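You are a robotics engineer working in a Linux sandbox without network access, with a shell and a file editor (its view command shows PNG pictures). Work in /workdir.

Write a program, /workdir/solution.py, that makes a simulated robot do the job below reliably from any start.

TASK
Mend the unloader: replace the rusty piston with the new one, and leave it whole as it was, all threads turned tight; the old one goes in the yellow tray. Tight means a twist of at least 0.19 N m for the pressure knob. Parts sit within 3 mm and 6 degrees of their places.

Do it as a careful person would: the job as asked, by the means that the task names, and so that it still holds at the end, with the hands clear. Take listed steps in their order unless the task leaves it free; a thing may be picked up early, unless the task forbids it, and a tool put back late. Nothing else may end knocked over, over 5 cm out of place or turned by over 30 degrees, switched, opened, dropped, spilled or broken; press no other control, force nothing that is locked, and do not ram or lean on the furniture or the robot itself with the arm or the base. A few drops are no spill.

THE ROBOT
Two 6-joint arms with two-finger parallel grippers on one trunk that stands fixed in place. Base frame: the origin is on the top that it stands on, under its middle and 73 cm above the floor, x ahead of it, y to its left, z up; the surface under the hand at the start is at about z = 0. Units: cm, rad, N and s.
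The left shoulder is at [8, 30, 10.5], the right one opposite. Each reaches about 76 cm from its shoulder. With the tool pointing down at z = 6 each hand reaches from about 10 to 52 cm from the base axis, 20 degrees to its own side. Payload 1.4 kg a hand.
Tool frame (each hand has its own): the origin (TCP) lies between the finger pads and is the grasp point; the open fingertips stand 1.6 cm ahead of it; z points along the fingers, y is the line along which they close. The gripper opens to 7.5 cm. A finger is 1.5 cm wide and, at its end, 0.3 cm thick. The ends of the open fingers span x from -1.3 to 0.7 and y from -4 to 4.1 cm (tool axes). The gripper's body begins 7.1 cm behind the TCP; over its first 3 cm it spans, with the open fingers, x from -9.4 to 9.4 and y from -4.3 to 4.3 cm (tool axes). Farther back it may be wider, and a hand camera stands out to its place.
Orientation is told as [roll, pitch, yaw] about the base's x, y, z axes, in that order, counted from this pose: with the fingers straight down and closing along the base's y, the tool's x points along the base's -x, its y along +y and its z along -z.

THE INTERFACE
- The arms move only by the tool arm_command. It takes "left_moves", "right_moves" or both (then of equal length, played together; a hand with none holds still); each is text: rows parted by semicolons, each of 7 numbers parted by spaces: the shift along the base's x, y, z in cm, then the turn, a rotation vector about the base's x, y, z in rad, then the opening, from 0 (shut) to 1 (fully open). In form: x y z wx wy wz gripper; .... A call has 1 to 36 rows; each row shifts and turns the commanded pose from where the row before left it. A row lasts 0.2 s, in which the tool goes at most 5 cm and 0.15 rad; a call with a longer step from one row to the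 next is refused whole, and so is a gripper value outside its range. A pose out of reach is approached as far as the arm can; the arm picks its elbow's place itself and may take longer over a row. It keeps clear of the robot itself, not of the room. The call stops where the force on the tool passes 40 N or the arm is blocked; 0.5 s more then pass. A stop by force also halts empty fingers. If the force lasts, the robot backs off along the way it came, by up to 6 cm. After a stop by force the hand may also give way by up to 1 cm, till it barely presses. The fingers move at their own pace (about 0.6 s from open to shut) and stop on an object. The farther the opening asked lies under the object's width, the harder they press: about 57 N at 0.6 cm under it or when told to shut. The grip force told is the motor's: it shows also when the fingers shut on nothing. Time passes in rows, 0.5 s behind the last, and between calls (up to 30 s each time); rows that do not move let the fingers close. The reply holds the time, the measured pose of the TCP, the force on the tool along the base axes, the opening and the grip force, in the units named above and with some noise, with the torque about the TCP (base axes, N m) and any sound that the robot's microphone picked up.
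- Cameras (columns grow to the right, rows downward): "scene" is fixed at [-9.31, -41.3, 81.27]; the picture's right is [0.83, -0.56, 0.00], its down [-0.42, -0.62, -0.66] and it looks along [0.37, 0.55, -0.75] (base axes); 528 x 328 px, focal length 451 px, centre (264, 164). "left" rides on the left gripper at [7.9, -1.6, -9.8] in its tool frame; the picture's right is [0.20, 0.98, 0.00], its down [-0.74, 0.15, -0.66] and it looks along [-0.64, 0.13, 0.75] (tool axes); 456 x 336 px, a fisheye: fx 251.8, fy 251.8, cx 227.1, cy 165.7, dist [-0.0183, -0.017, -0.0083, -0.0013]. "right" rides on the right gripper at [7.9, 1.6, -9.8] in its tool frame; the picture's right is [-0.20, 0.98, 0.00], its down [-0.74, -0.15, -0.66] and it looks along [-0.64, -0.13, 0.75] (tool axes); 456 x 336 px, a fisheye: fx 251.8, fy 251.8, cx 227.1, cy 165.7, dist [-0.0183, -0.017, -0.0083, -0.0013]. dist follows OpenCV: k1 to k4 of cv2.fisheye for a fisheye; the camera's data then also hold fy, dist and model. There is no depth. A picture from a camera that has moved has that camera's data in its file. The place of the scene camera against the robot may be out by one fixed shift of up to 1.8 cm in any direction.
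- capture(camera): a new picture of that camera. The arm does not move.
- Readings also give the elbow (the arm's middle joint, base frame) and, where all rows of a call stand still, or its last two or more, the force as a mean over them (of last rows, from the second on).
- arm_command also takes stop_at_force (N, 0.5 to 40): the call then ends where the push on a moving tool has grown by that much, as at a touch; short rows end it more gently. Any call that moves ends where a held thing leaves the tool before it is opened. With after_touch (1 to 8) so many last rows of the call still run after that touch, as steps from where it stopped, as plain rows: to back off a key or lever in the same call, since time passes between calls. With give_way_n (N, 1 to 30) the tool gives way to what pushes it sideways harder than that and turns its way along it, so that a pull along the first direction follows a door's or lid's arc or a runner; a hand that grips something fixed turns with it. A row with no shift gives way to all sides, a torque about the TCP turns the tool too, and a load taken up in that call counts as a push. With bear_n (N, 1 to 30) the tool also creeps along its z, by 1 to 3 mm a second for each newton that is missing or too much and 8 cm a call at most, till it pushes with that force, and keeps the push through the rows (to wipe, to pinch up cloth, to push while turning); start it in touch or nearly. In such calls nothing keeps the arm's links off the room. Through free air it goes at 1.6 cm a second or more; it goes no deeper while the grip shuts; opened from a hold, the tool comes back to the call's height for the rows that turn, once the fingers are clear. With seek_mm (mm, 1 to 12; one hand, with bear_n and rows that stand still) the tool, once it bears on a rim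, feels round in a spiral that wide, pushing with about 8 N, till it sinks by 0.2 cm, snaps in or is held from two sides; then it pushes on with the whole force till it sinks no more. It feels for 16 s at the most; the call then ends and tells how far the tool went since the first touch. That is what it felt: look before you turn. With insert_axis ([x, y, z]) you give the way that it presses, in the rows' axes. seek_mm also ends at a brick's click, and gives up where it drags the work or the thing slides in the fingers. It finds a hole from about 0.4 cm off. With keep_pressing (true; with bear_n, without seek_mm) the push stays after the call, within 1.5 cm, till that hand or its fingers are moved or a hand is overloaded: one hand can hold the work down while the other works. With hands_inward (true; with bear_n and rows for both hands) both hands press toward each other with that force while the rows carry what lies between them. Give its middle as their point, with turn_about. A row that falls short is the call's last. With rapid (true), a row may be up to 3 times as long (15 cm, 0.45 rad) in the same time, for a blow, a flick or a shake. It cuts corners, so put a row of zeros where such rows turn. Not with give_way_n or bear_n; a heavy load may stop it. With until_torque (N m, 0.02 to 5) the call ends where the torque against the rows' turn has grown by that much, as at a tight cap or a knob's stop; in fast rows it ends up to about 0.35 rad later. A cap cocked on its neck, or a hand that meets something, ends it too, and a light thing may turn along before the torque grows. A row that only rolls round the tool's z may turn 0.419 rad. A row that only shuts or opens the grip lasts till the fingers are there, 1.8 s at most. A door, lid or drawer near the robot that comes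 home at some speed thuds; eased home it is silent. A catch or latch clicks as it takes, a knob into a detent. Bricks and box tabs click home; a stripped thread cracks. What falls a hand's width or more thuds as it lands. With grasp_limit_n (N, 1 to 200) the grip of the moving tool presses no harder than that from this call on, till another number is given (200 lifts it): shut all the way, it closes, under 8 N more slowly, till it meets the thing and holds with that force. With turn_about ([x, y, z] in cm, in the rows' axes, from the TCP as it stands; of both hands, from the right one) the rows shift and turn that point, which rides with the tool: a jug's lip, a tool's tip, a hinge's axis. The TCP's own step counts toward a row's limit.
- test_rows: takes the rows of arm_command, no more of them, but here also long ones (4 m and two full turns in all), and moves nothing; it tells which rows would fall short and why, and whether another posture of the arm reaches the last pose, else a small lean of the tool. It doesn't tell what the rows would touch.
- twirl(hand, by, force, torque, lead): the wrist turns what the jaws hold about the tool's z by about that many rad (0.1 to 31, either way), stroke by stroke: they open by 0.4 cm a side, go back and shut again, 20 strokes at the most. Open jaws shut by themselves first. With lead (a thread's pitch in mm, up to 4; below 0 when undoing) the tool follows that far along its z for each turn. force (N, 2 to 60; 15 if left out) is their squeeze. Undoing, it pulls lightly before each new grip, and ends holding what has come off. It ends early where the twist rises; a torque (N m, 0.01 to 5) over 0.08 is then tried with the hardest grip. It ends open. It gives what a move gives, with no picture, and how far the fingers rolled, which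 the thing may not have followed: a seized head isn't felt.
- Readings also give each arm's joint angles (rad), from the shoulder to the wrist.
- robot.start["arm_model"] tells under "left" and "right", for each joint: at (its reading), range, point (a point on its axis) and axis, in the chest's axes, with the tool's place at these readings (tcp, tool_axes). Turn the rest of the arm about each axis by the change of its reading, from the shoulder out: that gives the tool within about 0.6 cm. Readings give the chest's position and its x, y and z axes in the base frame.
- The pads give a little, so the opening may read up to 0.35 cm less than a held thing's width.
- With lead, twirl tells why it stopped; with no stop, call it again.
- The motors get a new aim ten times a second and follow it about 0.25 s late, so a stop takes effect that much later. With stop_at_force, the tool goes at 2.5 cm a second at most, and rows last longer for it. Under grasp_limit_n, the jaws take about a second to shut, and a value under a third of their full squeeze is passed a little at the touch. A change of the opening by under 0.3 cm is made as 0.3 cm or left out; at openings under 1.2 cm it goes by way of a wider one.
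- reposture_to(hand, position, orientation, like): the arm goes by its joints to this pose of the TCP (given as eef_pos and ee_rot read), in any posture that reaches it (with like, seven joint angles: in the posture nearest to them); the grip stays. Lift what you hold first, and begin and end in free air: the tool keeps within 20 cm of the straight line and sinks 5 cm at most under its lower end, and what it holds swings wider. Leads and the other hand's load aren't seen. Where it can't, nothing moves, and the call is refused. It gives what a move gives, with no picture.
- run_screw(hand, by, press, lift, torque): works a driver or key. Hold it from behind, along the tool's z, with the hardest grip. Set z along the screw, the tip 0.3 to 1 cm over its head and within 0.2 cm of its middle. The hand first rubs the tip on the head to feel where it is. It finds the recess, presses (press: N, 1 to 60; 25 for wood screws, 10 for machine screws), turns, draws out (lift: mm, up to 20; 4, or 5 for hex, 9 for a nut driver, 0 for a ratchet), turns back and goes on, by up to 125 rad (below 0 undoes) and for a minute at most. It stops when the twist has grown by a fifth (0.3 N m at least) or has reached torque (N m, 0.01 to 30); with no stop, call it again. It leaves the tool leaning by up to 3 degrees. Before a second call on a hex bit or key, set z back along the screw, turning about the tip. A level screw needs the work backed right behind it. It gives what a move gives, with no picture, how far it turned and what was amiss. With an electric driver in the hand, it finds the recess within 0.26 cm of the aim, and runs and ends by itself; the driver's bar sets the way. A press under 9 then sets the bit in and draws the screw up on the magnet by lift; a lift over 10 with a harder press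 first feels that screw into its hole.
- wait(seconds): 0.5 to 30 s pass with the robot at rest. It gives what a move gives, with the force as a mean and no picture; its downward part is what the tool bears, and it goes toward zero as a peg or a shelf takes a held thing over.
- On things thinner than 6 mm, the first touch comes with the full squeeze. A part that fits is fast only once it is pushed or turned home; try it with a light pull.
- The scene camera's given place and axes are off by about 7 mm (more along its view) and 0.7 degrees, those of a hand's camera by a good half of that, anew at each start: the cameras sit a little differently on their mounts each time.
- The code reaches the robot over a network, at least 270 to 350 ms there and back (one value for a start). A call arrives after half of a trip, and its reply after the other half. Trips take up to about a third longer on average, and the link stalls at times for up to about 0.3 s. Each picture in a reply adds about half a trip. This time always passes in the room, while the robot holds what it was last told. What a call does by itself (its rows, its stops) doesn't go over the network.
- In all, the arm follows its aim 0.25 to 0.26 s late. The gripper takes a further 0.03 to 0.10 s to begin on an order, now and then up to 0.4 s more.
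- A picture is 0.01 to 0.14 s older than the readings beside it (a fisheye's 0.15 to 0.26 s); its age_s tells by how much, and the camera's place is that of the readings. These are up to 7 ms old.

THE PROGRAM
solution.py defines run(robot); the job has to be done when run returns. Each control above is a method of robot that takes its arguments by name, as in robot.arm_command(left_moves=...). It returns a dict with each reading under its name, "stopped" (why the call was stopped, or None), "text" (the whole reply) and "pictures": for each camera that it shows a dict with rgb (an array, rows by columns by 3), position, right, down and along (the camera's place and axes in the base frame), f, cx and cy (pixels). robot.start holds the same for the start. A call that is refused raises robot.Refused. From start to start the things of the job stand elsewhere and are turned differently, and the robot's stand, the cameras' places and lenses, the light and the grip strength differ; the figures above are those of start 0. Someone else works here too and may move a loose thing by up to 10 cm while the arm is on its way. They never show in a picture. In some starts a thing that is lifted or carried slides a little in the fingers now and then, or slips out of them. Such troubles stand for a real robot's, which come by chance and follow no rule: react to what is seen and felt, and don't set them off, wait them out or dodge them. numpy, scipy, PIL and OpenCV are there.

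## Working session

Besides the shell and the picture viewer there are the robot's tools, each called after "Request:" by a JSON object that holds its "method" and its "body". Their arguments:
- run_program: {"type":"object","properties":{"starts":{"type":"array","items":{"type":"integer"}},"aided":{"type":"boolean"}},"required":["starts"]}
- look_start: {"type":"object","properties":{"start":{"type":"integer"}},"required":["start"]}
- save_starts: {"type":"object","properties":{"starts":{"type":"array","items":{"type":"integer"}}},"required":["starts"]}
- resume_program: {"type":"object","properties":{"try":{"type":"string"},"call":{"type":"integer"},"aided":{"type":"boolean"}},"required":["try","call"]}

Start 0 reads:
time: 0.0
left_eef_pos: [39.71, 29.68, 11.41]
left_ee_rot: [-0.005, 0.023, 0.0]
left_force: [-1.2, -1.0, -0.1]
left_wrist_torque: [-0.02, -0.01, 0.0]
left_opening: 7.5
left_grasp_force: 0.0
left_joint angles: [0.007, 0.45, 0.0, 1.321, 1.395, 1.566, 0.005]
left_elbow: [19.5, 29.9, 34.3]
right_eef_pos: [39.74, -29.74, 12.13]
right_ee_rot: [0.003, 0.028, 0.0]
right_force: [0.2, 0.1, 0.4]
right_wrist_torque: [0.02, 0.01, -0.04]
right_opening: 7.5
right_grasp_force: 0.1
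right_joint angles: [0.005, 0.457, 0.0, 1.281, 1.431, 1.567, 0.005]
right_elbow: [19.71, -29.91, 34.23]
chest position: [-0.0, 0.0, 10.51]
chest axes: [[1.0, 0.0, 0.0], [0.0, 1.0, 0.0], [0.0, 0.0, 1.0]]
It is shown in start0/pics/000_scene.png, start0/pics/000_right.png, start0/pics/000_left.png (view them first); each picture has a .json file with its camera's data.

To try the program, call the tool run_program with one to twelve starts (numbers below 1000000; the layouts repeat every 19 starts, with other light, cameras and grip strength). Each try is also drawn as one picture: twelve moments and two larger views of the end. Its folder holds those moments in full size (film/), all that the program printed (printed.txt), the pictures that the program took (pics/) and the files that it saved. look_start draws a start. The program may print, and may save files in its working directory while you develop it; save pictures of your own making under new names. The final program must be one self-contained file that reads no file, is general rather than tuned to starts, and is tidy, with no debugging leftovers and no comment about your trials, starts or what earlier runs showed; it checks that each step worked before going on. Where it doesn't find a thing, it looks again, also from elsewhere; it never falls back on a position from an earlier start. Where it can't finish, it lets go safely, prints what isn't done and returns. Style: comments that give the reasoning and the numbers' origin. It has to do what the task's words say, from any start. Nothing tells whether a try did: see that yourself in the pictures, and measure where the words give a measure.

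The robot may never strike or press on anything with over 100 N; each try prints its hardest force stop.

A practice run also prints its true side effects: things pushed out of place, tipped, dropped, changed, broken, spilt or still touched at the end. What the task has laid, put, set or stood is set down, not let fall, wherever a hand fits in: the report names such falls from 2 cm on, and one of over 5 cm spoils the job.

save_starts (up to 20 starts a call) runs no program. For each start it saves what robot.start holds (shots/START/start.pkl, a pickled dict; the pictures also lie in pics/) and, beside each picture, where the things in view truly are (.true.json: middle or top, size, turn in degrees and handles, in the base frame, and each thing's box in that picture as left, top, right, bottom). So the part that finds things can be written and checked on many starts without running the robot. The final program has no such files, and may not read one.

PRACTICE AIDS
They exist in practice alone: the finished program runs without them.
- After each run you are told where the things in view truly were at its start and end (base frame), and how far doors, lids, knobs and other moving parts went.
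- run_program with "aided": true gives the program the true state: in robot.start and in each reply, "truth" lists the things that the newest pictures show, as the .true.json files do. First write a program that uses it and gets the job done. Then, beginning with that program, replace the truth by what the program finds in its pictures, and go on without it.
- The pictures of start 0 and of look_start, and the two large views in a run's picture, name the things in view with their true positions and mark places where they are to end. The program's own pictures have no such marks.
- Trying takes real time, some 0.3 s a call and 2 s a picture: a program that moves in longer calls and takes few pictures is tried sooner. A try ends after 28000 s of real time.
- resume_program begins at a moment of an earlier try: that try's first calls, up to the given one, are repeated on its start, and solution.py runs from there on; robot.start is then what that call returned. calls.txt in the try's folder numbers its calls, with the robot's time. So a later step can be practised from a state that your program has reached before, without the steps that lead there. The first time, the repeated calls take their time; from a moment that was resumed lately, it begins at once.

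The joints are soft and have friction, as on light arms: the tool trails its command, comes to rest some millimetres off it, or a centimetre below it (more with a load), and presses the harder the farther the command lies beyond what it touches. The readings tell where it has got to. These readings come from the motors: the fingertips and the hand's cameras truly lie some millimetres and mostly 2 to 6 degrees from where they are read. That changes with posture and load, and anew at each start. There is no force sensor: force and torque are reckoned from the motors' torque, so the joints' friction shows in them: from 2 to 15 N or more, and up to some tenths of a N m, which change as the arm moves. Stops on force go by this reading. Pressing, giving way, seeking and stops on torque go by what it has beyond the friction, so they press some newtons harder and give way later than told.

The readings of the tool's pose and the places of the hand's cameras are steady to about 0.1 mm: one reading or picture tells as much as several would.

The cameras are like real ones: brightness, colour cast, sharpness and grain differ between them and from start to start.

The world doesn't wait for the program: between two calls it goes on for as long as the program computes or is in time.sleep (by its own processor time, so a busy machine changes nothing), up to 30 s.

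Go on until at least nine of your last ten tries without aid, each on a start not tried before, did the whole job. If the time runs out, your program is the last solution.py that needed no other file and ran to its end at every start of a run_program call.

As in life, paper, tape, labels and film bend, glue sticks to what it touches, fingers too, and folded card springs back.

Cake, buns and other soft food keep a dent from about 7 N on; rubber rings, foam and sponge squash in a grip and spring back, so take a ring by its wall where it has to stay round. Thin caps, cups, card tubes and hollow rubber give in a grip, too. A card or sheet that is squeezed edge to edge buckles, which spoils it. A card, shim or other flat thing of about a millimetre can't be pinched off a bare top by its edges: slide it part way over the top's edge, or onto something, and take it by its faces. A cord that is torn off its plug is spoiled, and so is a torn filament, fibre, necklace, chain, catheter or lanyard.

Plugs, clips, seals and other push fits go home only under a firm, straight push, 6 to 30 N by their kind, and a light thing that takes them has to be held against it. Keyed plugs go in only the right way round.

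```bash
cd /workdir; ls -laR . | head -50; cat start0/pics/*.json; nproc; free -g; python3 -V; pip list 2>/dev/null
```

```text
.:
total 16
drwxr-xr-x  4 agent agent 4096 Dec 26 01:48 .
drwxr-xr-x 22 root  root  4096 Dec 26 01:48 ..
drwxr-xr-x  2 agent agent 4096 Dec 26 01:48 pics
drwxr-xr-x  3 agent agent 4096 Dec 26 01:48 start0

./pics:
total 8
drwxr-xr-x 2 agent agent 4096 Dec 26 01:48 .
drwxr-xr-x 4 agent agent 4096 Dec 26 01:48 ..

./start0:
total 12
drwxr-xr-x 3 agent agent 4096 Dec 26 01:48 .
drwxr-xr-x 4 agent agent 4096 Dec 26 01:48 ..
drwxr-xr-x 2 agent agent 4096 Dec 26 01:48 pics

./start0/pics:
total 724
drwxr-xr-x 2 agent agent   4096 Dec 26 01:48 .
drwxr-xr-x 3 agent agent   4096 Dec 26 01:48 ..
-rw-r--r-- 1 agent agent    273 Jan  1  1970 000_left.json
-rw-r--r-- 1 agent agent 198652 Jan  1  1970 000_left.png
-rw-r--r-- 1 agent agent    274 Jan  1  1970 000_right.json
-rw-r--r-- 1 agent agent 216937 Jan  1  1970 000_right.png
-rw-r--r-- 1 agent agent    194 Jan  1  1970 000_scene.json
-rw-r--r-- 1 agent agent 302504 Jan  1  1970 000_scene.png
{"position": [32.11, 28.1, 21.41], "right": [-0.2043, 0.9789, -0.0007], "down": [0.7524, 0.1575, 0.6395], "along": [0.6261, 0.1301, -0.7687], "f": 251.8, "cx": 227.1, "cy": 165.7, "fy": 251.8, "dist": [-0.0183, -0.017, -0.0083, -0.0013], "model": "fisheye", "age_s": 0.191}{"position": [32.04, -28.1, 22.15], "right": [0.2011, 0.9796, -0.0018], "down": [0.7558, -0.154, 0.6363], "along": [0.6231, -0.1293, -0.7714], "f": 251.8, "cx": 227.1, "cy": 165.7, "fy": 251.8, "dist": [-0.0183, -0.017, -0.0083, -0.0013], "model": "fisheye", "age_s": 0.228}{"position": [-9.31, -41.3, 81.27], "right": [0.829, -0.5592, 0.0], "down": [-0.4203, -0.6231, -0.6596], "along": [0.3689, 0.5468, -0.7516], "f": 450.6, "cx": 264.0, "cy": 164.0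, "age_s": 0.073}2
               total        used        free      shared  buff/cache   available
Mem:               3           0           3           0           0           3
Swap:              0           0           0
Python 3.13.15
```

View /workdir/start0/pics/000_scene.png

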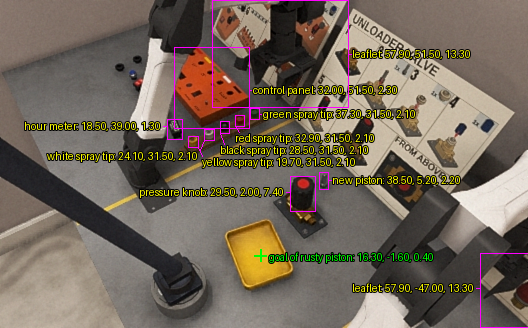

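View /workdir/start0/pics/000_right.png

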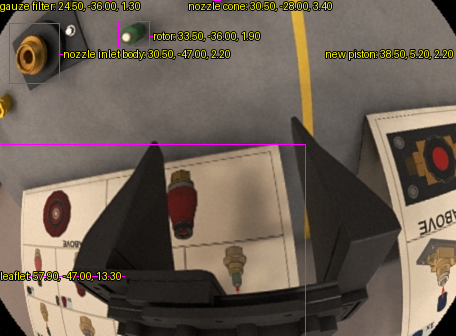

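View /workdir/start0/pics/000_left.png

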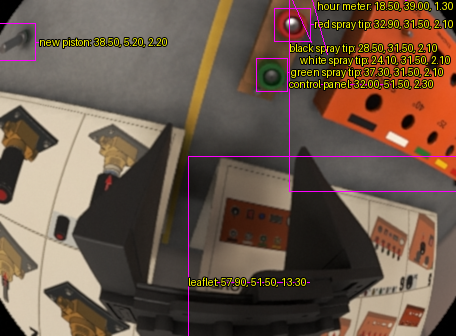

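Request:
{"method": "save_starts", "body": {"starts": [0,1,2,3,4,5,6,7,8,9,10,11,12,13,14,15,16,17,18]}}

```text
shots/0: start.pkl, pics/000_scene.true.json, pics/000_right.true.json, pics/000_left.true.json
shots/1: start.pkl, pics/000_scene.true.json, pics/000_right.true.json, pics/000_left.true.json
shots/2: start.pkl, pics/000_scene.true.json, pics/000_right.true.json, pics/000_left.true.json
shots/3: start.pkl, pics/000_scene.true.json, pics/000_right.true.json, pics/000_left.true.json
shots/4: start.pkl, pics/000_scene.true.json, pics/000_right.true.json, pics/000_left.true.json
shots/5: start.pkl, pics/000_scene.true.json, pics/000_right.true.json, pics/000_left.true.json
shots/6: start.pkl, pics/000_scene.true.json, pics/000_right.true.json, pics/000_left.true.json
shots/7: start.pkl, pics/000_scene.true.json, pics/000_right.true.json, pics/000_left.true.json
shots/8: start.pkl, pics/000_scene.true.json, pics/000_right.true.json, pics/000_left.true.json
shots/9: start.pkl, pics/000_scene.true.json, pics/000_right.true.json, pics/000_left.true.json
shots/10: start.pkl, pics/000_scene.true.json, pics/000_right.true.json, pics/000_left.true.json
shots/11: start.pkl, pics/000_scene.true.json, pics/000_right.true.json, pics/000_left.true.json
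shots/12: start.pkl, pics/000_scene.true.json, pics/000_right.true.json, pics/000_left.true.json
shots/13: start.pkl, pics/000_scene.true.json, pics/000_right.true.json, pics/000_left.true.json
shots/14: start.pkl, pics/000_scene.true.json, pics/000_right.true.json, pics/000_left.true.json
shots/15: start.pkl, pics/000_scene.true.json, pics/000_right.true.json, pics/000_left.true.json
shots/16: start.pkl, pics/000_scene.true.json, pics/000_right.true.json, pics/000_left.true.json
shots/17: start.pkl, pics/000_scene.true.json, pics/000_right.true.json, pics/000_left.true.json
shots/18: start.pkl, pics/000_scene.true.json, pics/000_right.true.json, pics/000_left.true.json
```

Request:
{"method": "look_start", "body": {"start": 1}}

```text
time: 0.0
left_eef_pos: [39.84, 29.69, 11.26]
left_ee_rot: [-0.003, 0.017, 0.0]
left_force: [-0.1, -1.5, -0.7]
left_wrist_torque: [-0.02, 0.02, -0.01]
left_opening: 7.5
left_grasp_force: 0.0
left_joint angles: [0.007, 0.449, 0.0, 1.326, 1.386, 1.567, 0.007]
left_elbow: [19.51, 29.9, 34.29]
right_eef_pos: [39.77, -29.69, 11.99]
right_ee_rot: [0.002, 0.03, 0.0]
right_force: [0.0, -0.2, -0.2]
right_wrist_torque: [0.0, 0.02, -0.03]
right_opening: 7.5
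right_grasp_force: 0.2
right_joint angles: [0.007, 0.461, 0.0, 1.283, 1.429, 1.567, 0.007]
right_elbow: [19.69, -29.89, 34.18]
chest position: [0.0, -0.0, 10.5]
chest axes: [[1.0, 0.0, 0.0], [0.0, 1.0, 0.0], [0.0, 0.0, 1.0]]
pictures: runs/002_start1/pics/000_scene.png, runs/002_start1/pics/000_right.png, runs/002_start1/pics/000_left.png
```

```bash
cd /workdir; cat shots/0/pics/000_scene.true.json; echo; cat shots/1/pics/000_scene.true.json; echo; python3 -c "
import pickle
d=pickle.load(open('shots/0/start.pkl','rb'))
for k,v in d.items():
    if k!='pictures': print(k,v)
for k,v in d['pictures'].items(): print(k,{a:(b if a!='rgb' else b.shape) for a,b in v.items()})
"; python3 -c "
import cv2,numpy,scipy,PIL;print(cv2.__version__,numpy.__version__,scipy.__version__)"; python3 -c "import matplotlib"; python3 -c "import sklearn"; python3 -c "import torch"; which gcc g++ cc
```

```text
{"time_s": 0.0, "things": [{"name": "new piston", "centre": [38.5, 5.2, 2.2], "size": [1.8, 1.8, 4.4], "yaw": -63.0, "tilt": 0, "foot_top_z": [0.0, 4.4], "box": [319, 172, 328, 189]}, {"name": "pressure knob", "centre": [29.5, 2.0, 7.4], "size": [4.5, 4.5, 6.0], "yaw": -90.0, "tilt": 0, "foot_top_z": [4.4, 10.4], "box": [290, 176, 315, 211]}, {"name": "scrap", "top": [16.3, -1.6, 0.4], "size": [9.4, 12.4], "yaw": 167.0}, {"name": "green spray tip", "centre": [37.3, 31.5, 2.1], "size": [2.2, 2.2, 3.3], "yaw": -90.0, "tilt": 0, "foot_top_z": [0.4, 3.7], "box": [250, 108, 259, 119]}, {"name": "red spray tip", "centre": [32.9, 31.5, 2.1], "size": [2.2, 2.2, 3.3], "yaw": -90.0, "tilt": 0, "foot_top_z": [0.4, 3.7], "box": [235, 115, 244, 126]}, {"name": "nozzle cone", "centre": [30.5, -28.0, 3.4], "size": [4.2, 4.2, 6.7], "yaw": -90.0, "tilt": 0, "foot_top_z": [0.0, 6.7]}, {"name": "rotor", "centre":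 [33.5, -36.0, 1.9], "size": [1.6, 1.6, 3.7], "yaw": -90.0, "tilt": 0, "foot_top_z": [0.0, 3.7]}, {"name": "black spray tip", "centre": [28.5, 31.5, 2.1], "size": [2.2, 2.2, 3.3], "yaw": -90.0, "tilt": 0, "foot_top_z": [0.4, 3.7], "box": [220, 121, 229, 133]}, {"name": "white spray tip", "centre": [24.1, 31.5, 2.1], "size": [2.2, 2.2, 3.3], "yaw": -90.0, "tilt": 0, "foot_top_z": [0.4, 3.7], "box": [204, 129, 214, 140]}, {"name": "gauze filter", "centre": [24.5, -36.0, 1.3], "size": [1.4, 1.4, 2.5], "yaw": -90.0, "tilt": 0, "foot_top_z": [0.0, 2.5]}, {"name": "yellow spray tip", "centre": [19.7, 31.5, 2.1], "size": [2.2, 2.2, 3.3], "yaw": -90.0, "tilt": 0, "foot_top_z": [0.4, 3.7], "box": [188, 136, 198, 147]}, {"name": "nozzle inlet body", "centre": [30.5, -47.0, 2.2], "size": [4.2, 4.2, 3.5], "yaw": -90.0, "tilt": 0, "foot_top_z": [0.4, 3.9]}, {"name": "control panel", "centre": [32.0, 51.5, 2.3], "size": [29.0, 14.4, 4.6], "yaw": -90.0, "tilt": 0, "foot_top_z": [0.0, 4.6], "box": [174, 47, 249, 128]}, {"name": "leaflet", "centre": [57.9, -47.0, 13.3], "size": [42.0, 19.3, 26.5], "yaw": -90.0, "tilt": 0, "foot_top_z": [0.0, 26.5], "box": [480, 253, 528, 327]}, {"name": "hour meter", "centre": [18.5, 39.0, 1.3], "size": [4.6, 2.6, 2.5], "yaw": -102.0, "tilt": 0, "foot_top_z": [0.0, 2.5], "box": [167, 119, 182, 139]}, {"name": "leaflet", "centre": [57.9, 51.5, 13.3], "size": [42.0, 19.3, 26.5], "yaw": -90.0, "tilt": 0, "foot_top_z": [0.0, 26.5], "box": [212, 0, 348, 107]}]}
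{"time_s": 0.0, "things": [{"name": "new piston", "centre": [26.3, -2.5, 2.2], "size": [1.8, 1.8, 4.4], "yaw": 46.0, "tilt": 0, "foot_top_z": [0.0, 4.4], "box": [280, 223, 289, 241]}, {"name": "pressure knob", "centre": [34.5, 2.0, 7.4], "size": [4.5, 4.5, 6.0], "yaw": -90.0, "tilt": 0, "foot_top_z": [4.4, 10.4], "box": [226, 188, 251, 225]}, {"name": "scrap", "top": [34.5, -13.8, 0.4], "size": [9.4, 12.4], "yaw": -59.0}, {"name": "red spray tip", "centre": [37.9, 31.5, 2.1], "size": [2.2, 2.2, 3.3], "yaw": -90.0, "tilt": 0, "foot_top_z": [0.4, 3.7]}, {"name": "green spray tip", "centre": [42.3, 31.5, 2.1], "size": [2.2, 2.2, 3.3], "yaw": -90.0, "tilt": 0, "foot_top_z": [0.4, 3.7]}, {"name": "nozzle cone", "centre": [35.5, -28.0, 3.4], "size": [4.2, 4.2, 6.7], "yaw": -90.0, "tilt": 0, "foot_top_z": [0.0, 6.7], "box": [319, 123, 338, 153]}, {"name": "black spray tip", "centre": [33.5, 31.5, 2.1], "size": [2.2, 2.2, 3.3], "yaw": -90.0, "tilt": 0, "foot_top_z": [0.4, 3.7]}, {"name": "rotor", "centre": [38.5, -36.0, 1.9], "size": [1.6, 1.6, 3.7], "yaw": -90.0, "tilt": 0, "foot_top_z": [0.0, 3.7], "box": [335, 112, 343, 125]}, {"name": "white spray tip", "centre": [29.1, 31.5, 2.1], "size": [2.2, 2.2, 3.3], "yaw": -90.0, "tilt": 0, "foot_top_z": [0.4, 3.7]}, {"name": "gauze filter", "centre": [29.5, -36.0, 1.3], "size": [1.4, 1.4, 2.5], "yaw": -90.0, "tilt": 0, "foot_top_z": [0.0, 2.5], "box": [365, 133, 373, 144]}, {"name": "yellow spray tip", "centre": [24.7, 31.5, 2.1], "size": [2.2, 2.2, 3.3], "yaw": -90.0, "tilt": 0, "foot_top_z": [0.4, 3.7]}, {"name": "yellow tray", "centre": [34.5, -13.8, 1.1], "size": [10.0, 13.0, 2.2], "yaw": -59.0, "tilt": 0, "foot_top_z": [0.0, 2.2], "box": [258, 157, 323, 205]}, {"name": "nozzle inlet body", "centre": [35.5, -47.0, 2.2], "size": [4.2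, 4.2, 3.5], "yaw": -90.0, "tilt": 0, "foot_top_z": [0.4, 3.9], "box": [367, 92, 384, 108]}, {"name": "hour meter", "centre": [23.5, 39.0, 1.3], "size": [4.6, 2.6, 2.5], "yaw": -102.0, "tilt": 0, "foot_top_z": [0.0, 2.5]}, {"name": "control panel", "centre": [37.0, 51.5, 2.3], "size": [29.0, 14.4, 4.6], "yaw": -90.0, "tilt": 0, "foot_top_z": [0.0, 4.6], "box": [30, 308, 72, 328]}, {"name": "pressure gauge", "centre": [23.3, 47.0, 1.4], "size": [5.0, 5.0, 2.7], "yaw": -65.0, "tilt": 0, "foot_top_z": [0.0, 2.7]}]}
stopped None
text time: 0.0
left_eef_pos: [39.71, 29.68, 11.41]
left_ee_rot: [-0.005, 0.023, 0.0]
left_force: [-1.2, -1.0, -0.1]
left_wrist_torque: [-0.02, -0.01, 0.0]
left_opening: 7.5
left_grasp_force: 0.0
left_joint angles: [0.007, 0.45, 0.0, 1.321, 1.395, 1.566, 0.005]
left_elbow: [19.5, 29.9, 34.3]
right_eef_pos: [39.74, -29.74, 12.13]
right_ee_rot: [0.003, 0.028, 0.0]
right_force: [0.2, 0.1, 0.4]
right_wrist_torque: [0.02, 0.01, -0.04]
right_opening: 7.5
right_grasp_force: 0.1
right_joint angles: [0.005, 0.457, 0.0, 1.281, 1.431, 1.567, 0.005]
right_elbow: [19.71, -29.91, 34.23]
chest position: [-0.0, 0.0, 10.51]
chest axes: [[1.0, 0.0, 0.0], [0.0, 1.0, 0.0], [0.0, 0.0, 1.0]]
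time 0.0
left_eef_pos [39.71, 29.68, 11.41]
left_ee_rot [-0.005, 0.023, 0.0]
left_force [-1.2, -1.0, -0.1]
left_wrist_torque [-0.02, -0.01, 0.0]
left_opening 7.5
left_grasp_force 0.0
left_joint angles [0.007, 0.45, 0.0, 1.321, 1.395, 1.566, 0.005]
left_elbow [19.5, 29.9, 34.3]
right_eef_pos [39.74, -29.74, 12.13]
right_ee_rot [0.003, 0.028, 0.0]
right_force [0.2, 0.1, 0.4]
right_wrist_torque [0.02, 0.01, -0.04]
right_opening 7.5
right_grasp_force 0.1
right_joint angles [0.005, 0.457, 0.0, 1.281, 1.431, 1.567, 0.005]
right_elbow [19.71, -29.91, 34.23]
chest position [-0.0, 0.0, 10.51]
chest axes [[1.0, 0.0, 0.0], [0.0, 1.0, 0.0], [0.0, 0.0, 1.0]]
arm_model {'left': {'at': [0.00628, 0.44942, 0.0, 1.32052, 1.39452, 1.56556, 0.00593], 'range': [[-2.58309, 3.01942], [-1.53589, 2.05949], [0.0, 0.0], [0.03491, 3.05433], [-1.53589, 1.53589], [0.03491, 3.10669], [-2.05949, 2.05949]], 'point': [[6.0, 30.0, -4.09], [8.0, 29.98, 0.0], [8.0, 29.98, 0.0], [19.47, 29.91, 23.78], [44.67, 29.75, 24.82], [48.45, 29.73, 17.33], [44.42, 29.74, 13.89]], 'axis': [[0.0, 0.0, -1.0], [0.0063, 1.0, 0.0], [0.0, 0.0, 0.0], [0.0063, 1.0, 0.0], [0.0063, 1.0, 0.0], [0.9997, -0.0063, -0.0229], [0.0229, 0.0052, 0.9997]], 'slides': [False, False, False, False, False, False, False], 'tcp': [39.72, 29.67, 0.89], 'tool_axes': [[-0.9997, 0.0004, 0.0229], [0.0003, 1.0, -0.0052], [-0.0229, -0.0052, -0.9997]]}, 'right': {'at': [0.00593, 0.45745, 0.0, 1.28072, 1.431, 1.56713, 0.00541], 'range': [[-2.58309, 3.01942], [-1.53589, 2.05949], [0.0, 0.0], [0.03491, 3.05433], [-1.53589, 1.53589], [0.03491, 3.10669], [-2.05949, 2.05949]], 'point': [[6.0, -30.0, -4.09], [8.0, -29.99, 0.0], [8.0, -29.99, 0.0], [19.66, -29.92, 23.69], [44.82, -29.77, 25.52], [48.56, -29.75, 18.02], [44.52, -29.76, 14.6]], 'axis': [[0.0, 0.0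, 1.0], [-0.0059, 1.0, 0.0], [0.0, 0.0, 0.0], [-0.0059, 1.0, 0.0], [-0.0059, 1.0, 0.0], [-0.9996, -0.0059, 0.0276], [-0.0276, 0.0035, -0.9996]], 'slides': [False, False, False, False, False, False, False], 'tcp': [39.76, -29.72, 1.62], 'tool_axes': [[-0.9996, -0.0005, 0.0276], [-0.0004, 1.0, 0.0035], [-0.0276, 0.0035, -0.9996]]}}
scene {'position': array([ -9.31, -41.3 ,  81.27]), 'right': array([ 0.829 , -0.5592,  0.    ]), 'down': array([-0.4203, -0.6231, -0.6596]), 'along': array([ 0.3689,  0.5468, -0.7516]), 'f': 450.6, 'cx': 264.0, 'cy': 164.0, 'age_s': 0.073, 'rgb': (328, 528, 3)}
right {'position': array([ 32.04, -28.1 ,  22.15]), 'right': array([ 0.2011,  0.9796, -0.0018]), 'down': array([ 0.7558, -0.154 ,  0.6363]), 'along': array([ 0.6231, -0.1293, -0.7714]), 'f': 251.8, 'cx': 227.1, 'cy': 165.7, 'fy': 251.8, 'dist': array([-0.0183, -0.017 , -0.0083, -0.0013]), 'model': 'fisheye', 'age_s': 0.228, 'rgb': (336, 456, 3)}
left {'position': array([32.11, 28.1 , 21.41]), 'right': array([-2.043e-01,  9.789e-01, -7.000e-04]), 'down': array([0.7524, 0.1575, 0.6395]), 'along': array([ 0.6261,  0.1301, -0.7687]), 'f': 251.8, 'cx': 227.1, 'cy': 165.7, 'fy': 251.8, 'dist': array([-0.0183, -0.017 , -0.0083, -0.0013]), 'model': 'fisheye', 'age_s': 0.191, 'rgb': (336, 456, 3)}
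4.12.0 2.3.5 1.16.1Traceback (most recent call last):
  File "<string>", line 1, in <module>
    import matplotlib
ModuleNotFoundError: No module named 'matplotlib'
Traceback (most recent call last):
  File "<string>", line 1, in <module>
    import sklearn
ModuleNotFoundError: No module named 'sklearn'
Traceback (most recent call last):
  File "<string>", line 1, in <module>
    import torch
ModuleNotFoundError: No module named 'torch'
which: no gcc in (/usr/local/sbin:/usr/local/bin:/usr/sbin:/usr/bin:/sbin:/bin)
which: no g++ in (/usr/local/sbin:/usr/local/bin:/usr/sbin:/usr/bin:/sbin:/bin)
which: no cc in (/usr/local/sbin:/usr/local/bin:/usr/sbin:/usr/bin:/sbin:/bin)
```

```bash
cd /workdir; mkdir -p v; python3 -c "
import cv2,numpy as np
im=cv2.imread('shots/0/pics/000_scene.png')
cv2.imwrite('v/a.png',cv2.resize(im,None,fx=3,fy=3,interpolation=cv2.INTER_CUBIC))
ims=[cv2.imread(f'shots/{i}/pics/000_scene.png') for i in range(19)]+[np.zeros_like(im)]*5
cv2.imwrite('v/m1.png',np.vstack([np.hstack(ims[i*3:i*3+3]) for i in range(4)]))
cv2.imwrite('v/m2.png',np.vstack([np.hstack(ims[i*3:i*3+3]) for i in range(4,7)]))
"
```

```text
(no output)
```

View /workdir/v/a.png

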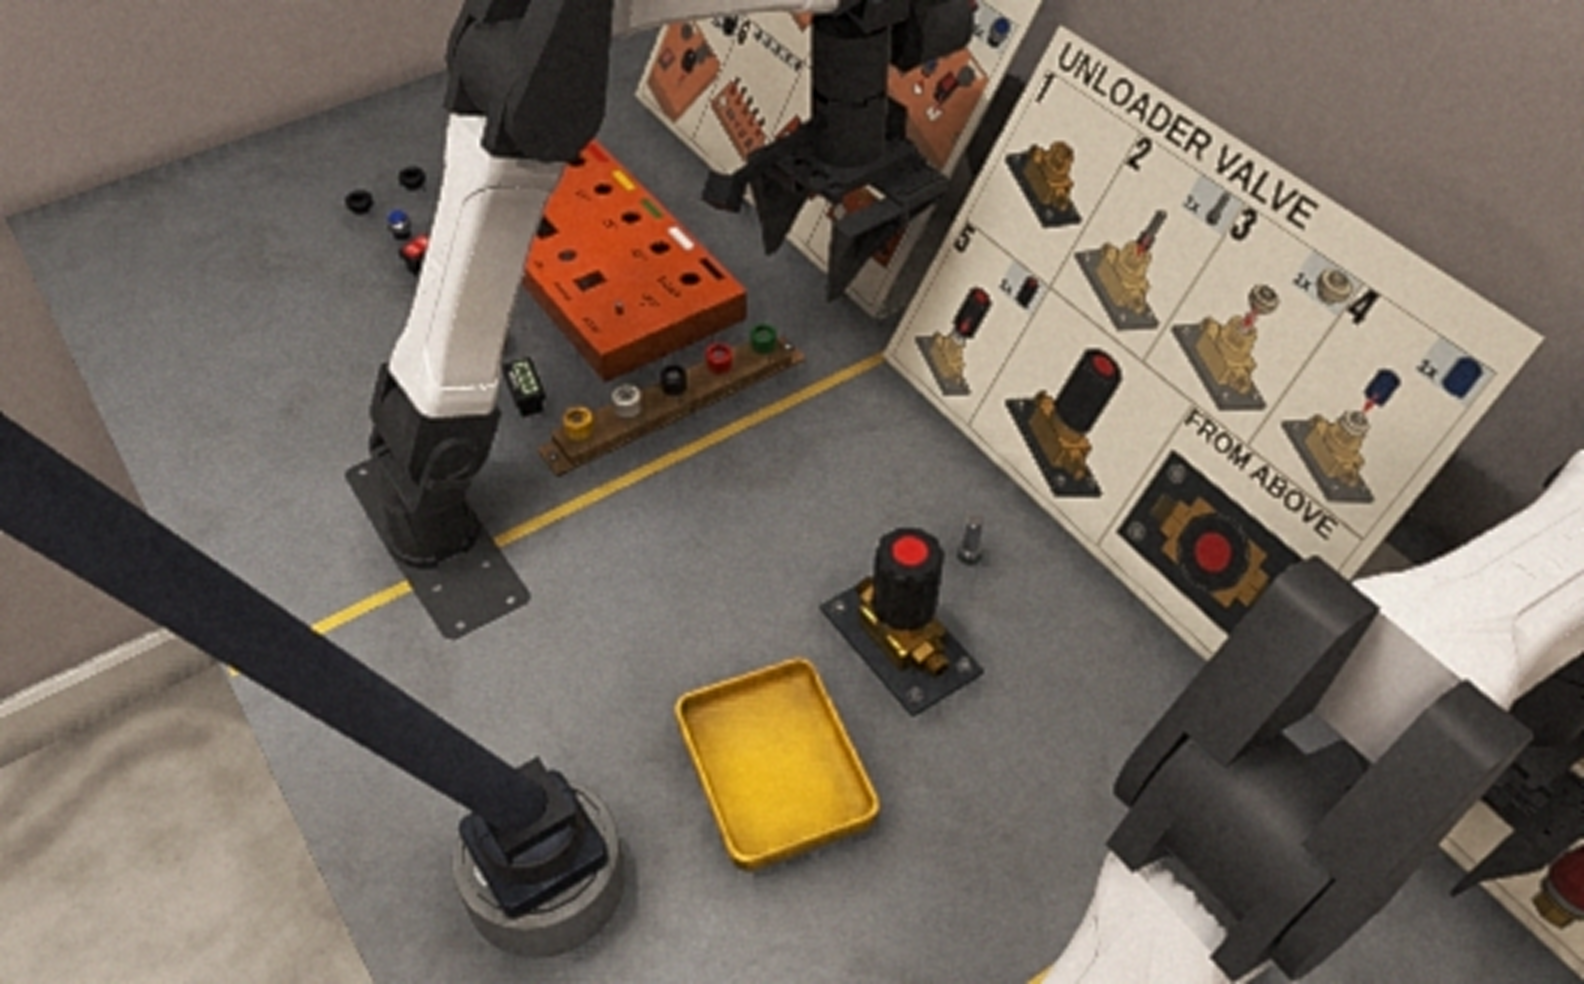

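View /workdir/v/m1.png

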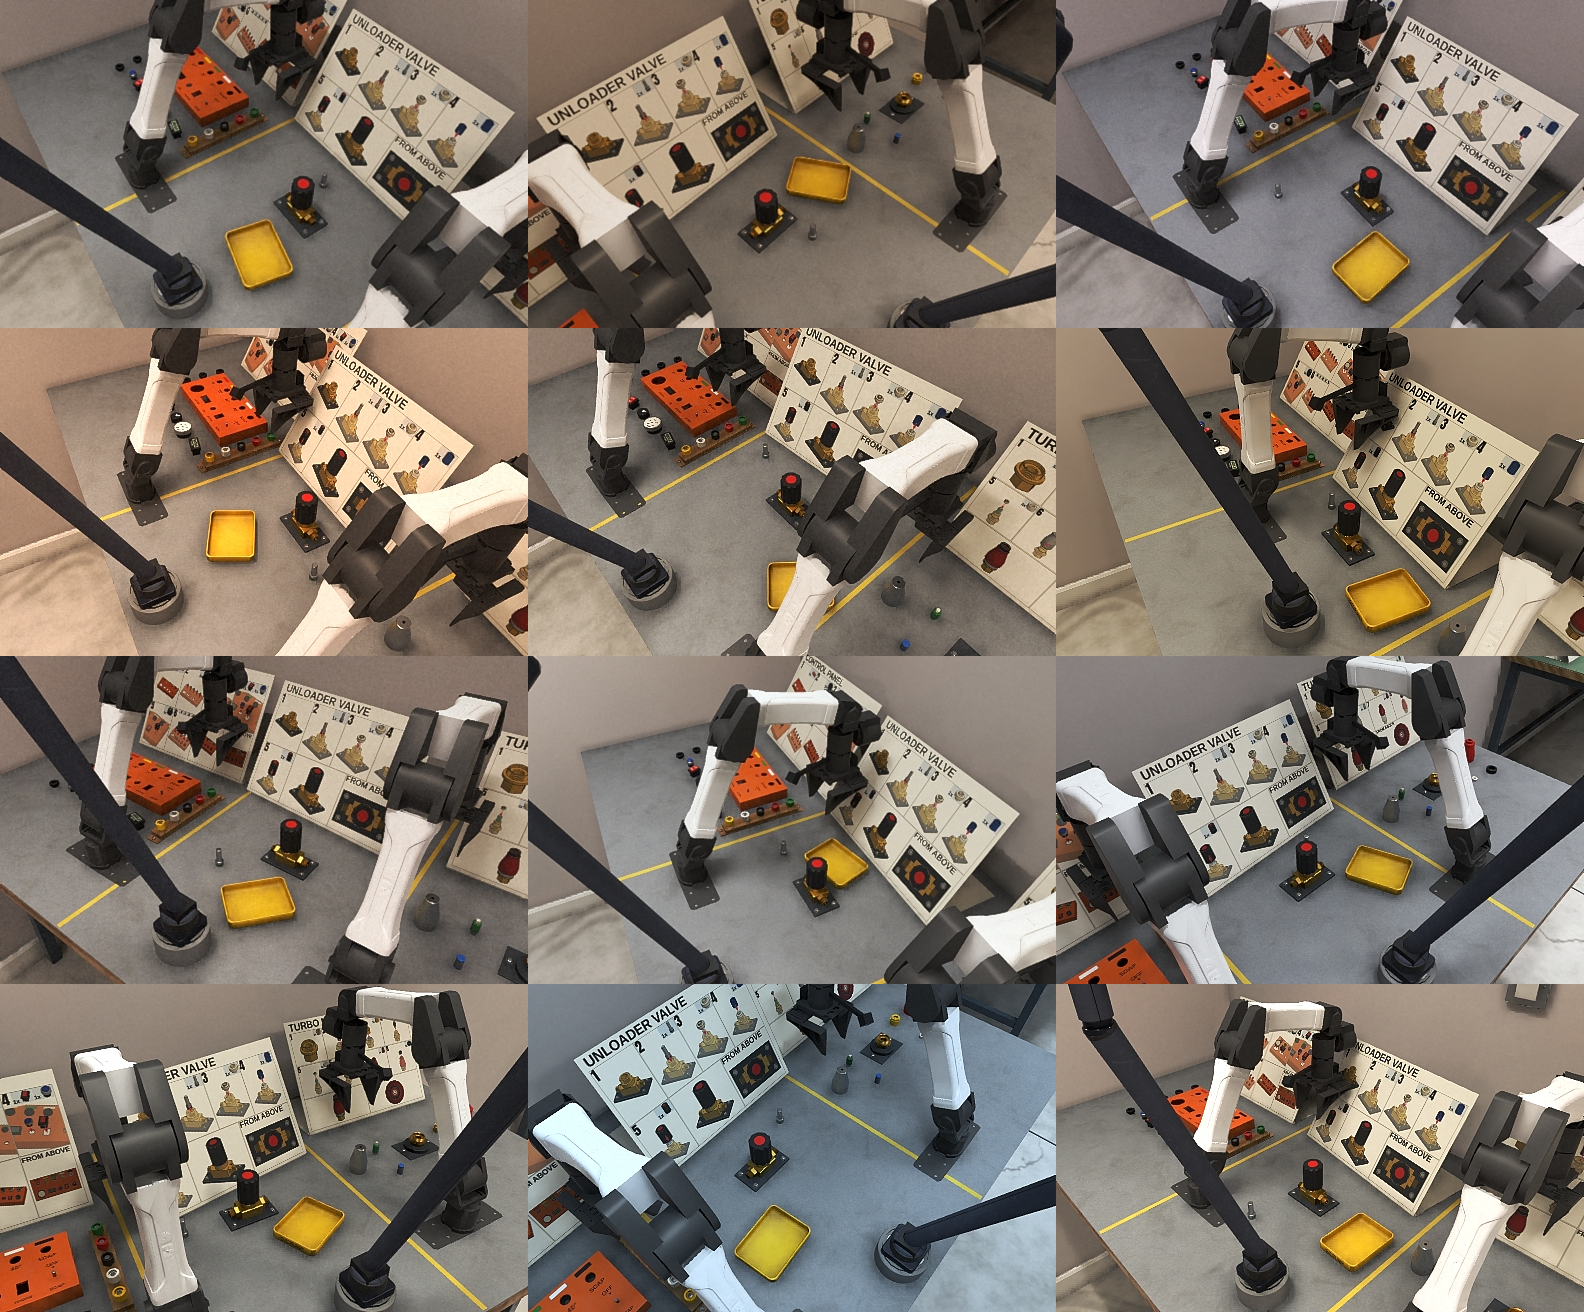

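```bash
cd /workdir; python3 -c "
import json,pickle
for i in range(19):
    d=pickle.load(open(f'shots/{i}/start.pkl','rb'))
    th={}
    for c in ['scene','left','right']:
        for t in json.load(open(f'shots/{i}/pics/000_{c}.true.json'))['things']:
            th.setdefault(t['name'],[]).append(t)
    s=f'{i:2d} '
    for n in ['pressure knob','new piston','scrap']:
        if n in th:
            t=th[n][0]; s+=f\"{n} {t.get('centre',t.get('top'))} {t['yaw']} | \"
    print(s, d['pictures']['scene']['position'], d['pictures']['scene']['f'], d['left_eef_pos'],d['right_eef_pos'])
    print('     ',sorted(set(th)-{'pressure knob','new piston','scrap'}), {tuple(t['centre']) for t in th.get('leaflet',[])})
"
```

```text
 0 pressure knob [29.5, 2.0, 7.4] -90.0 | new piston [38.5, 5.2, 2.2] -63.0 | scrap [16.3, -1.6, 0.4] 167.0 |  [ -9.31 -41.3   81.27] 450.6 [39.71, 29.68, 11.41] [39.74, -29.74, 12.13]
      ['black spray tip', 'control panel', 'gauze filter', 'green spray tip', 'hour meter', 'leaflet', 'nozzle cone', 'nozzle inlet body', 'red spray tip', 'rotor', 'white spray tip', 'yellow spray tip'] {(57.9, 51.5, 13.3), (57.9, -47.0, 13.3)}
 1 pressure knob [34.5, 2.0, 7.4] -90.0 | new piston [26.3, -2.5, 2.2] 46.0 | scrap [34.5, -13.8, 0.4] -59.0 |  [-3.61 34.56 80.07] 450.6 [39.84, 29.69, 11.26] [39.77, -29.69, 11.99]
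      ['black spray tip', 'control panel', 'gauze filter', 'green spray tip', 'hour meter', 'nozzle cone', 'nozzle inlet body', 'pressure gauge', 'red spray tip', 'rotor', 'white spray tip', 'yellow spray tip', 'yellow tray'] set()
 2 pressure knob [34.5, 7.0, 7.4] -90.0 | new piston [19.6, 20.4, 2.2] 55.0 | scrap [24.4, -5.8, 0.4] -85.0 |  [ -9.85 -34.03  82.17] 450.6 [39.72, 29.68, 11.41] [39.74, -29.74, 12.12]
      ['black spray tip', 'control panel', 'gauze filter', 'green spray tip', 'hour meter', 'leaflet', 'nozzle cone', 'nozzle inlet body', 'red spray tip', 'rotor', 'white spray tip', 'yellow spray tip'] {(57.5, 6.8, 13.3), (62.9, -42.0, 13.3)}
 3 pressure knob [34.5, 2.0, 7.4] -90.0 | new piston [29.6, -9.5, 2.2] 134.0 | scrap [19.3, 7.3, 0.4] 152.0 |  [ -4.33 -49.89  77.16] 450.6 [39.65, 29.73, 10.46] [39.83, -29.64, 12.48]
      ['black spray tip', 'control panel', 'gauze filter', 'green spray tip', 'hour meter', 'leaflet', 'nozzle cone', 'nozzle inlet body', 'pressure gauge', 'red spray tip', 'rotor', 'white spray tip', 'yellow spray tip'] {(52.3, 7.2, 13.3)}
 4 pressure knob [34.5, -3.0, 7.4] -90.0 | new piston [40.4, 13.9, 2.2] -53.0 | scrap [22.7, -19.6, 0.4] -128.0 |  [ -3.59 -45.46  75.5 ] 404.6 [39.64, 29.68, 11.43] [39.79, -29.73, 12.13]
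      ['black spray tip', 'control panel', 'gauze filter', 'green spray tip', 'hour meter', 'nozzle cone', 'nozzle inlet body', 'pressure gauge', 'red spray tip', 'rotor', 'white spray tip', 'yellow spray tip', 'yellow tray'] set()
 5 pressure knob [19.5, 12.0, 7.4] -90.0 | new piston [23.0, 24.1, 2.2] -2.0 | scrap [17.2, -4.7, 0.4] -97.0 |  [-20.4  -46.2   66.69] 450.6 [30.38, 29.77, 14.63] [38.67, -22.14, 12.45]
      ['black spray tip', 'control panel', 'green spray tip', 'hour meter', 'leaflet', 'nozzle cone', 'nozzle inlet body', 'red spray tip', 'rotor', 'white spray tip', 'yellow tray'] {(38.5, 13.0, 13.3), (47.9, -37.0, 13.3), (47.9, 61.5, 13.3)}
 6 pressure knob [29.5, -3.0, 7.4] -90.0 | new piston [19.8, 8.7, 2.2] 161.0 | scrap [15.1, -5.1, 0.4] -130.0 |  [-32.14 -42.07  64.88] 450.6 [39.71, 29.68, 11.41] [39.76, -29.72, 12.17]
      ['black spray tip', 'control panel', 'gauze filter', 'green spray tip', 'hour meter', 'leaflet', 'nozzle cone', 'nozzle inlet body', 'pressure gauge', 'red spray tip', 'rotor', 'white spray tip', 'yellow spray tip'] {(57.9, 46.5, 13.3)}
 7 pressure knob [29.5, 12.0, 7.4] -90.0 | new piston [28.5, 26.9, 2.2] -143.0 | scrap [38.0, 17.6, 0.4] 14.0 |  [ -3.12 -45.37  80.86] 450.6 [39.61, 29.72, 11.4] [39.77, -29.75, 12.07]
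      ['black spray tip', 'gauze filter', 'green spray tip', 'hour meter', 'leaflet', 'nozzle cone', 'nozzle inlet body', 'red spray tip', 'rotor', 'white spray tip', 'yellow spray tip', 'yellow tray'] {(56.2, 14.5, 13.3), (57.9, -37.0, 13.3)}
 8 pressure knob [29.5, -3.0, 7.4] -90.0 | new piston [37.0, -9.5, 2.2] 72.0 | scrap [20.1, -16.1, 0.4] -68.0 |  [-20.4   40.56  75.33] 450.6 [39.6, 29.69, 11.55] [39.83, -29.7, 12.0]
      ['black spray tip', 'control panel', 'gauze filter', 'green spray tip', 'leaflet', 'nozzle cone', 'nozzle inlet body', 'pressure gauge', 'red spray tip', 'rotor', 'white spray tip', 'yellow tray'] {(57.9, -52.0, 13.3), (57.9, 46.5, 13.3)}
 9 pressure knob [29.5, 7.0, 7.4] -90.0 | new piston [30.1, 21.5, 2.2] -157.0 | scrap [19.4, -1.7, 0.4] -155.0 |  [-35.53  37.63  66.09] 450.6 [30.55, 29.75, 13.03] [39.83, -29.72, 12.03]
      ['black spray tip', 'control panel', 'gauze filter', 'green spray tip', 'hour meter', 'leaflet', 'nozzle cone', 'nozzle inlet body', 'pressure gauge', 'red spray tip', 'rotor', 'white spray tip', 'yellow spray tip'] {(57.9, -42.0, 13.3)}
10 pressure knob [34.5, 2.0, 7.4] -90.0 | new piston [40.1, -10.4, 2.2] 129.0 | scrap [20.7, 13.9, 0.4] 5.0 |  [-2.82 37.23 82.84] 436.4 [39.86, 29.68, 11.21] [39.81, -29.68, 12.01]
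      ['black spray tip', 'control panel', 'gauze filter', 'green spray tip', 'hour meter', 'nozzle cone', 'nozzle inlet body', 'pressure gauge', 'red spray tip', 'rotor', 'white spray tip', 'yellow spray tip', 'yellow tray'] set()
11 pressure knob [24.5, 12.0, 7.4] -90.0 | new piston [10.4, 17.2, 2.2] -50.0 | scrap [20.9, -4.9, 0.4] -92.0 |  [-32.79 -47.3   70.88] 450.6 [39.77, 29.73, 11.39] [39.79, -29.73, 12.08]
      ['black spray tip', 'control panel', 'green spray tip', 'leaflet', 'nozzle cone', 'nozzle inlet body', 'red spray tip', 'rotor', 'white spray tip', 'yellow tray'] {(52.9, -37.0, 13.3), (48.7, 11.0, 13.3), (52.9, 61.5, 13.3)}
12 pressure knob [34.5, 2.0, 7.4] -90.0 | new piston [29.2, 4.3, 2.2] 32.0 | scrap [26.9, -11.2, 0.4] -87.0 |  [-9.56 30.24 79.09] 450.6 [39.76, 29.66, 11.37] [39.78, -29.72, 12.08]
      ['black spray tip', 'control panel', 'gauze filter', 'green spray tip', 'hour meter', 'nozzle cone', 'nozzle inlet body', 'pressure gauge', 'red spray tip', 'rotor', 'white spray tip', 'yellow spray tip', 'yellow tray'] set()
13 pressure knob [29.5, -3.0, 7.4] -90.0 | new piston [25.6, 7.2, 2.2] 10.0 | scrap [26.5, -16.8, 0.4] -89.0 |  [-1.14 50.74 72.33] 450.6 [39.83, 29.7, 11.09] [39.85, -29.67, 11.89]
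      ['black spray tip', 'control panel', 'gauze filter', 'green spray tip', 'hour meter', 'leaflet', 'nozzle cone', 'nozzle inlet body', 'pressure gauge', 'red spray tip', 'rotor', 'white spray tip', 'yellow tray'] {(57.9, 46.5, 13.3)}
14 pressure knob [34.5, 12.0, 7.4] -90.0 | new piston [29.7, 26.5, 2.2] -135.0 | scrap [35.1, -5.6, 0.4] -123.0 |  [ -4.62 -34.01  84.24] 450.6 [39.64, 29.71, 11.39] [39.76, -29.68, 12.11]
      ['black spray tip', 'gauze filter', 'green spray tip', 'hour meter', 'leaflet', 'nozzle cone', 'nozzle inlet body', 'red spray tip', 'rotor', 'white spray tip', 'yellow spray tip', 'yellow tray'] {(57.8, 9.6, 13.3), (62.9, -37.0, 13.3)}
15 pressure knob [24.5, -3.0, 7.4] -90.0 | new piston [16.4, 16.7, 2.2] 120.0 | scrap [23.7, -20.6, 0.4] -68.0 |  [-22.98 -52.31  67.27] 450.6 [39.7, 29.73, 11.35] [39.79, -29.7, 12.03]
      ['black spray tip', 'control panel', 'gauze filter', 'green spray tip', 'leaflet', 'nozzle cone', 'red spray tip', 'rotor', 'white spray tip', 'yellow spray tip', 'yellow tray'] {(52.9, -52.0, 13.3), (52.9, 46.5, 13.3), (50.5, -7.3, 13.3)}
16 pressure knob [29.5, -3.0, 7.4] -90.0 | new piston [22.2, 11.9, 2.2] -51.0 | scrap [18.5, -10.3, 0.4] -78.0 |  [-29.84  56.02 108.06] 450.6 [39.75, 29.69, 11.11] [39.82, -29.68, 11.99]
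      ['black spray tip', 'control panel', 'gauze filter', 'green spray tip', 'hour meter', 'leaflet', 'nozzle cone', 'nozzle inlet body', 'pressure gauge', 'red spray tip', 'rotor', 'white spray tip'] {(57.9, -52.0, 13.3), (57.9, 46.5, 13.3)}
17 pressure knob [29.5, -3.0, 7.4] -90.0 | new piston [25.0, -9.2, 2.2] 63.0 | scrap [32.8, 14.8, 0.4] -148.0 |  [ -5.47 -34.05  81.41] 450.6 [39.67, 29.73, 11.39] [39.77, -29.74, 12.08]
      ['black spray tip', 'control panel', 'gauze filter', 'green spray tip', 'hour meter', 'leaflet', 'nozzle cone', 'nozzle inlet body', 'red spray tip', 'rotor', 'white spray tip', 'yellow spray tip', 'yellow tray'] {(57.9, 46.5, 13.3)}
18 pressure knob [34.5, 2.0, 7.4] -90.0 | new piston [32.8, -9.6, 2.2] 102.0 | scrap [22.3, -2.6, 0.4] -93.0 |  [-16.99 -35.23  78.19] 450.6 [39.72, 29.67, 11.43] [39.75, -29.68, 12.14]
      ['black spray tip', 'control panel', 'gauze filter', 'green spray tip', 'hour meter', 'leaflet', 'nozzle cone', 'nozzle inlet body', 'pressure gauge', 'red spray tip', 'rotor', 'white spray tip', 'yellow spray tip'] {(57.6, 6.9, 13.3)}
```

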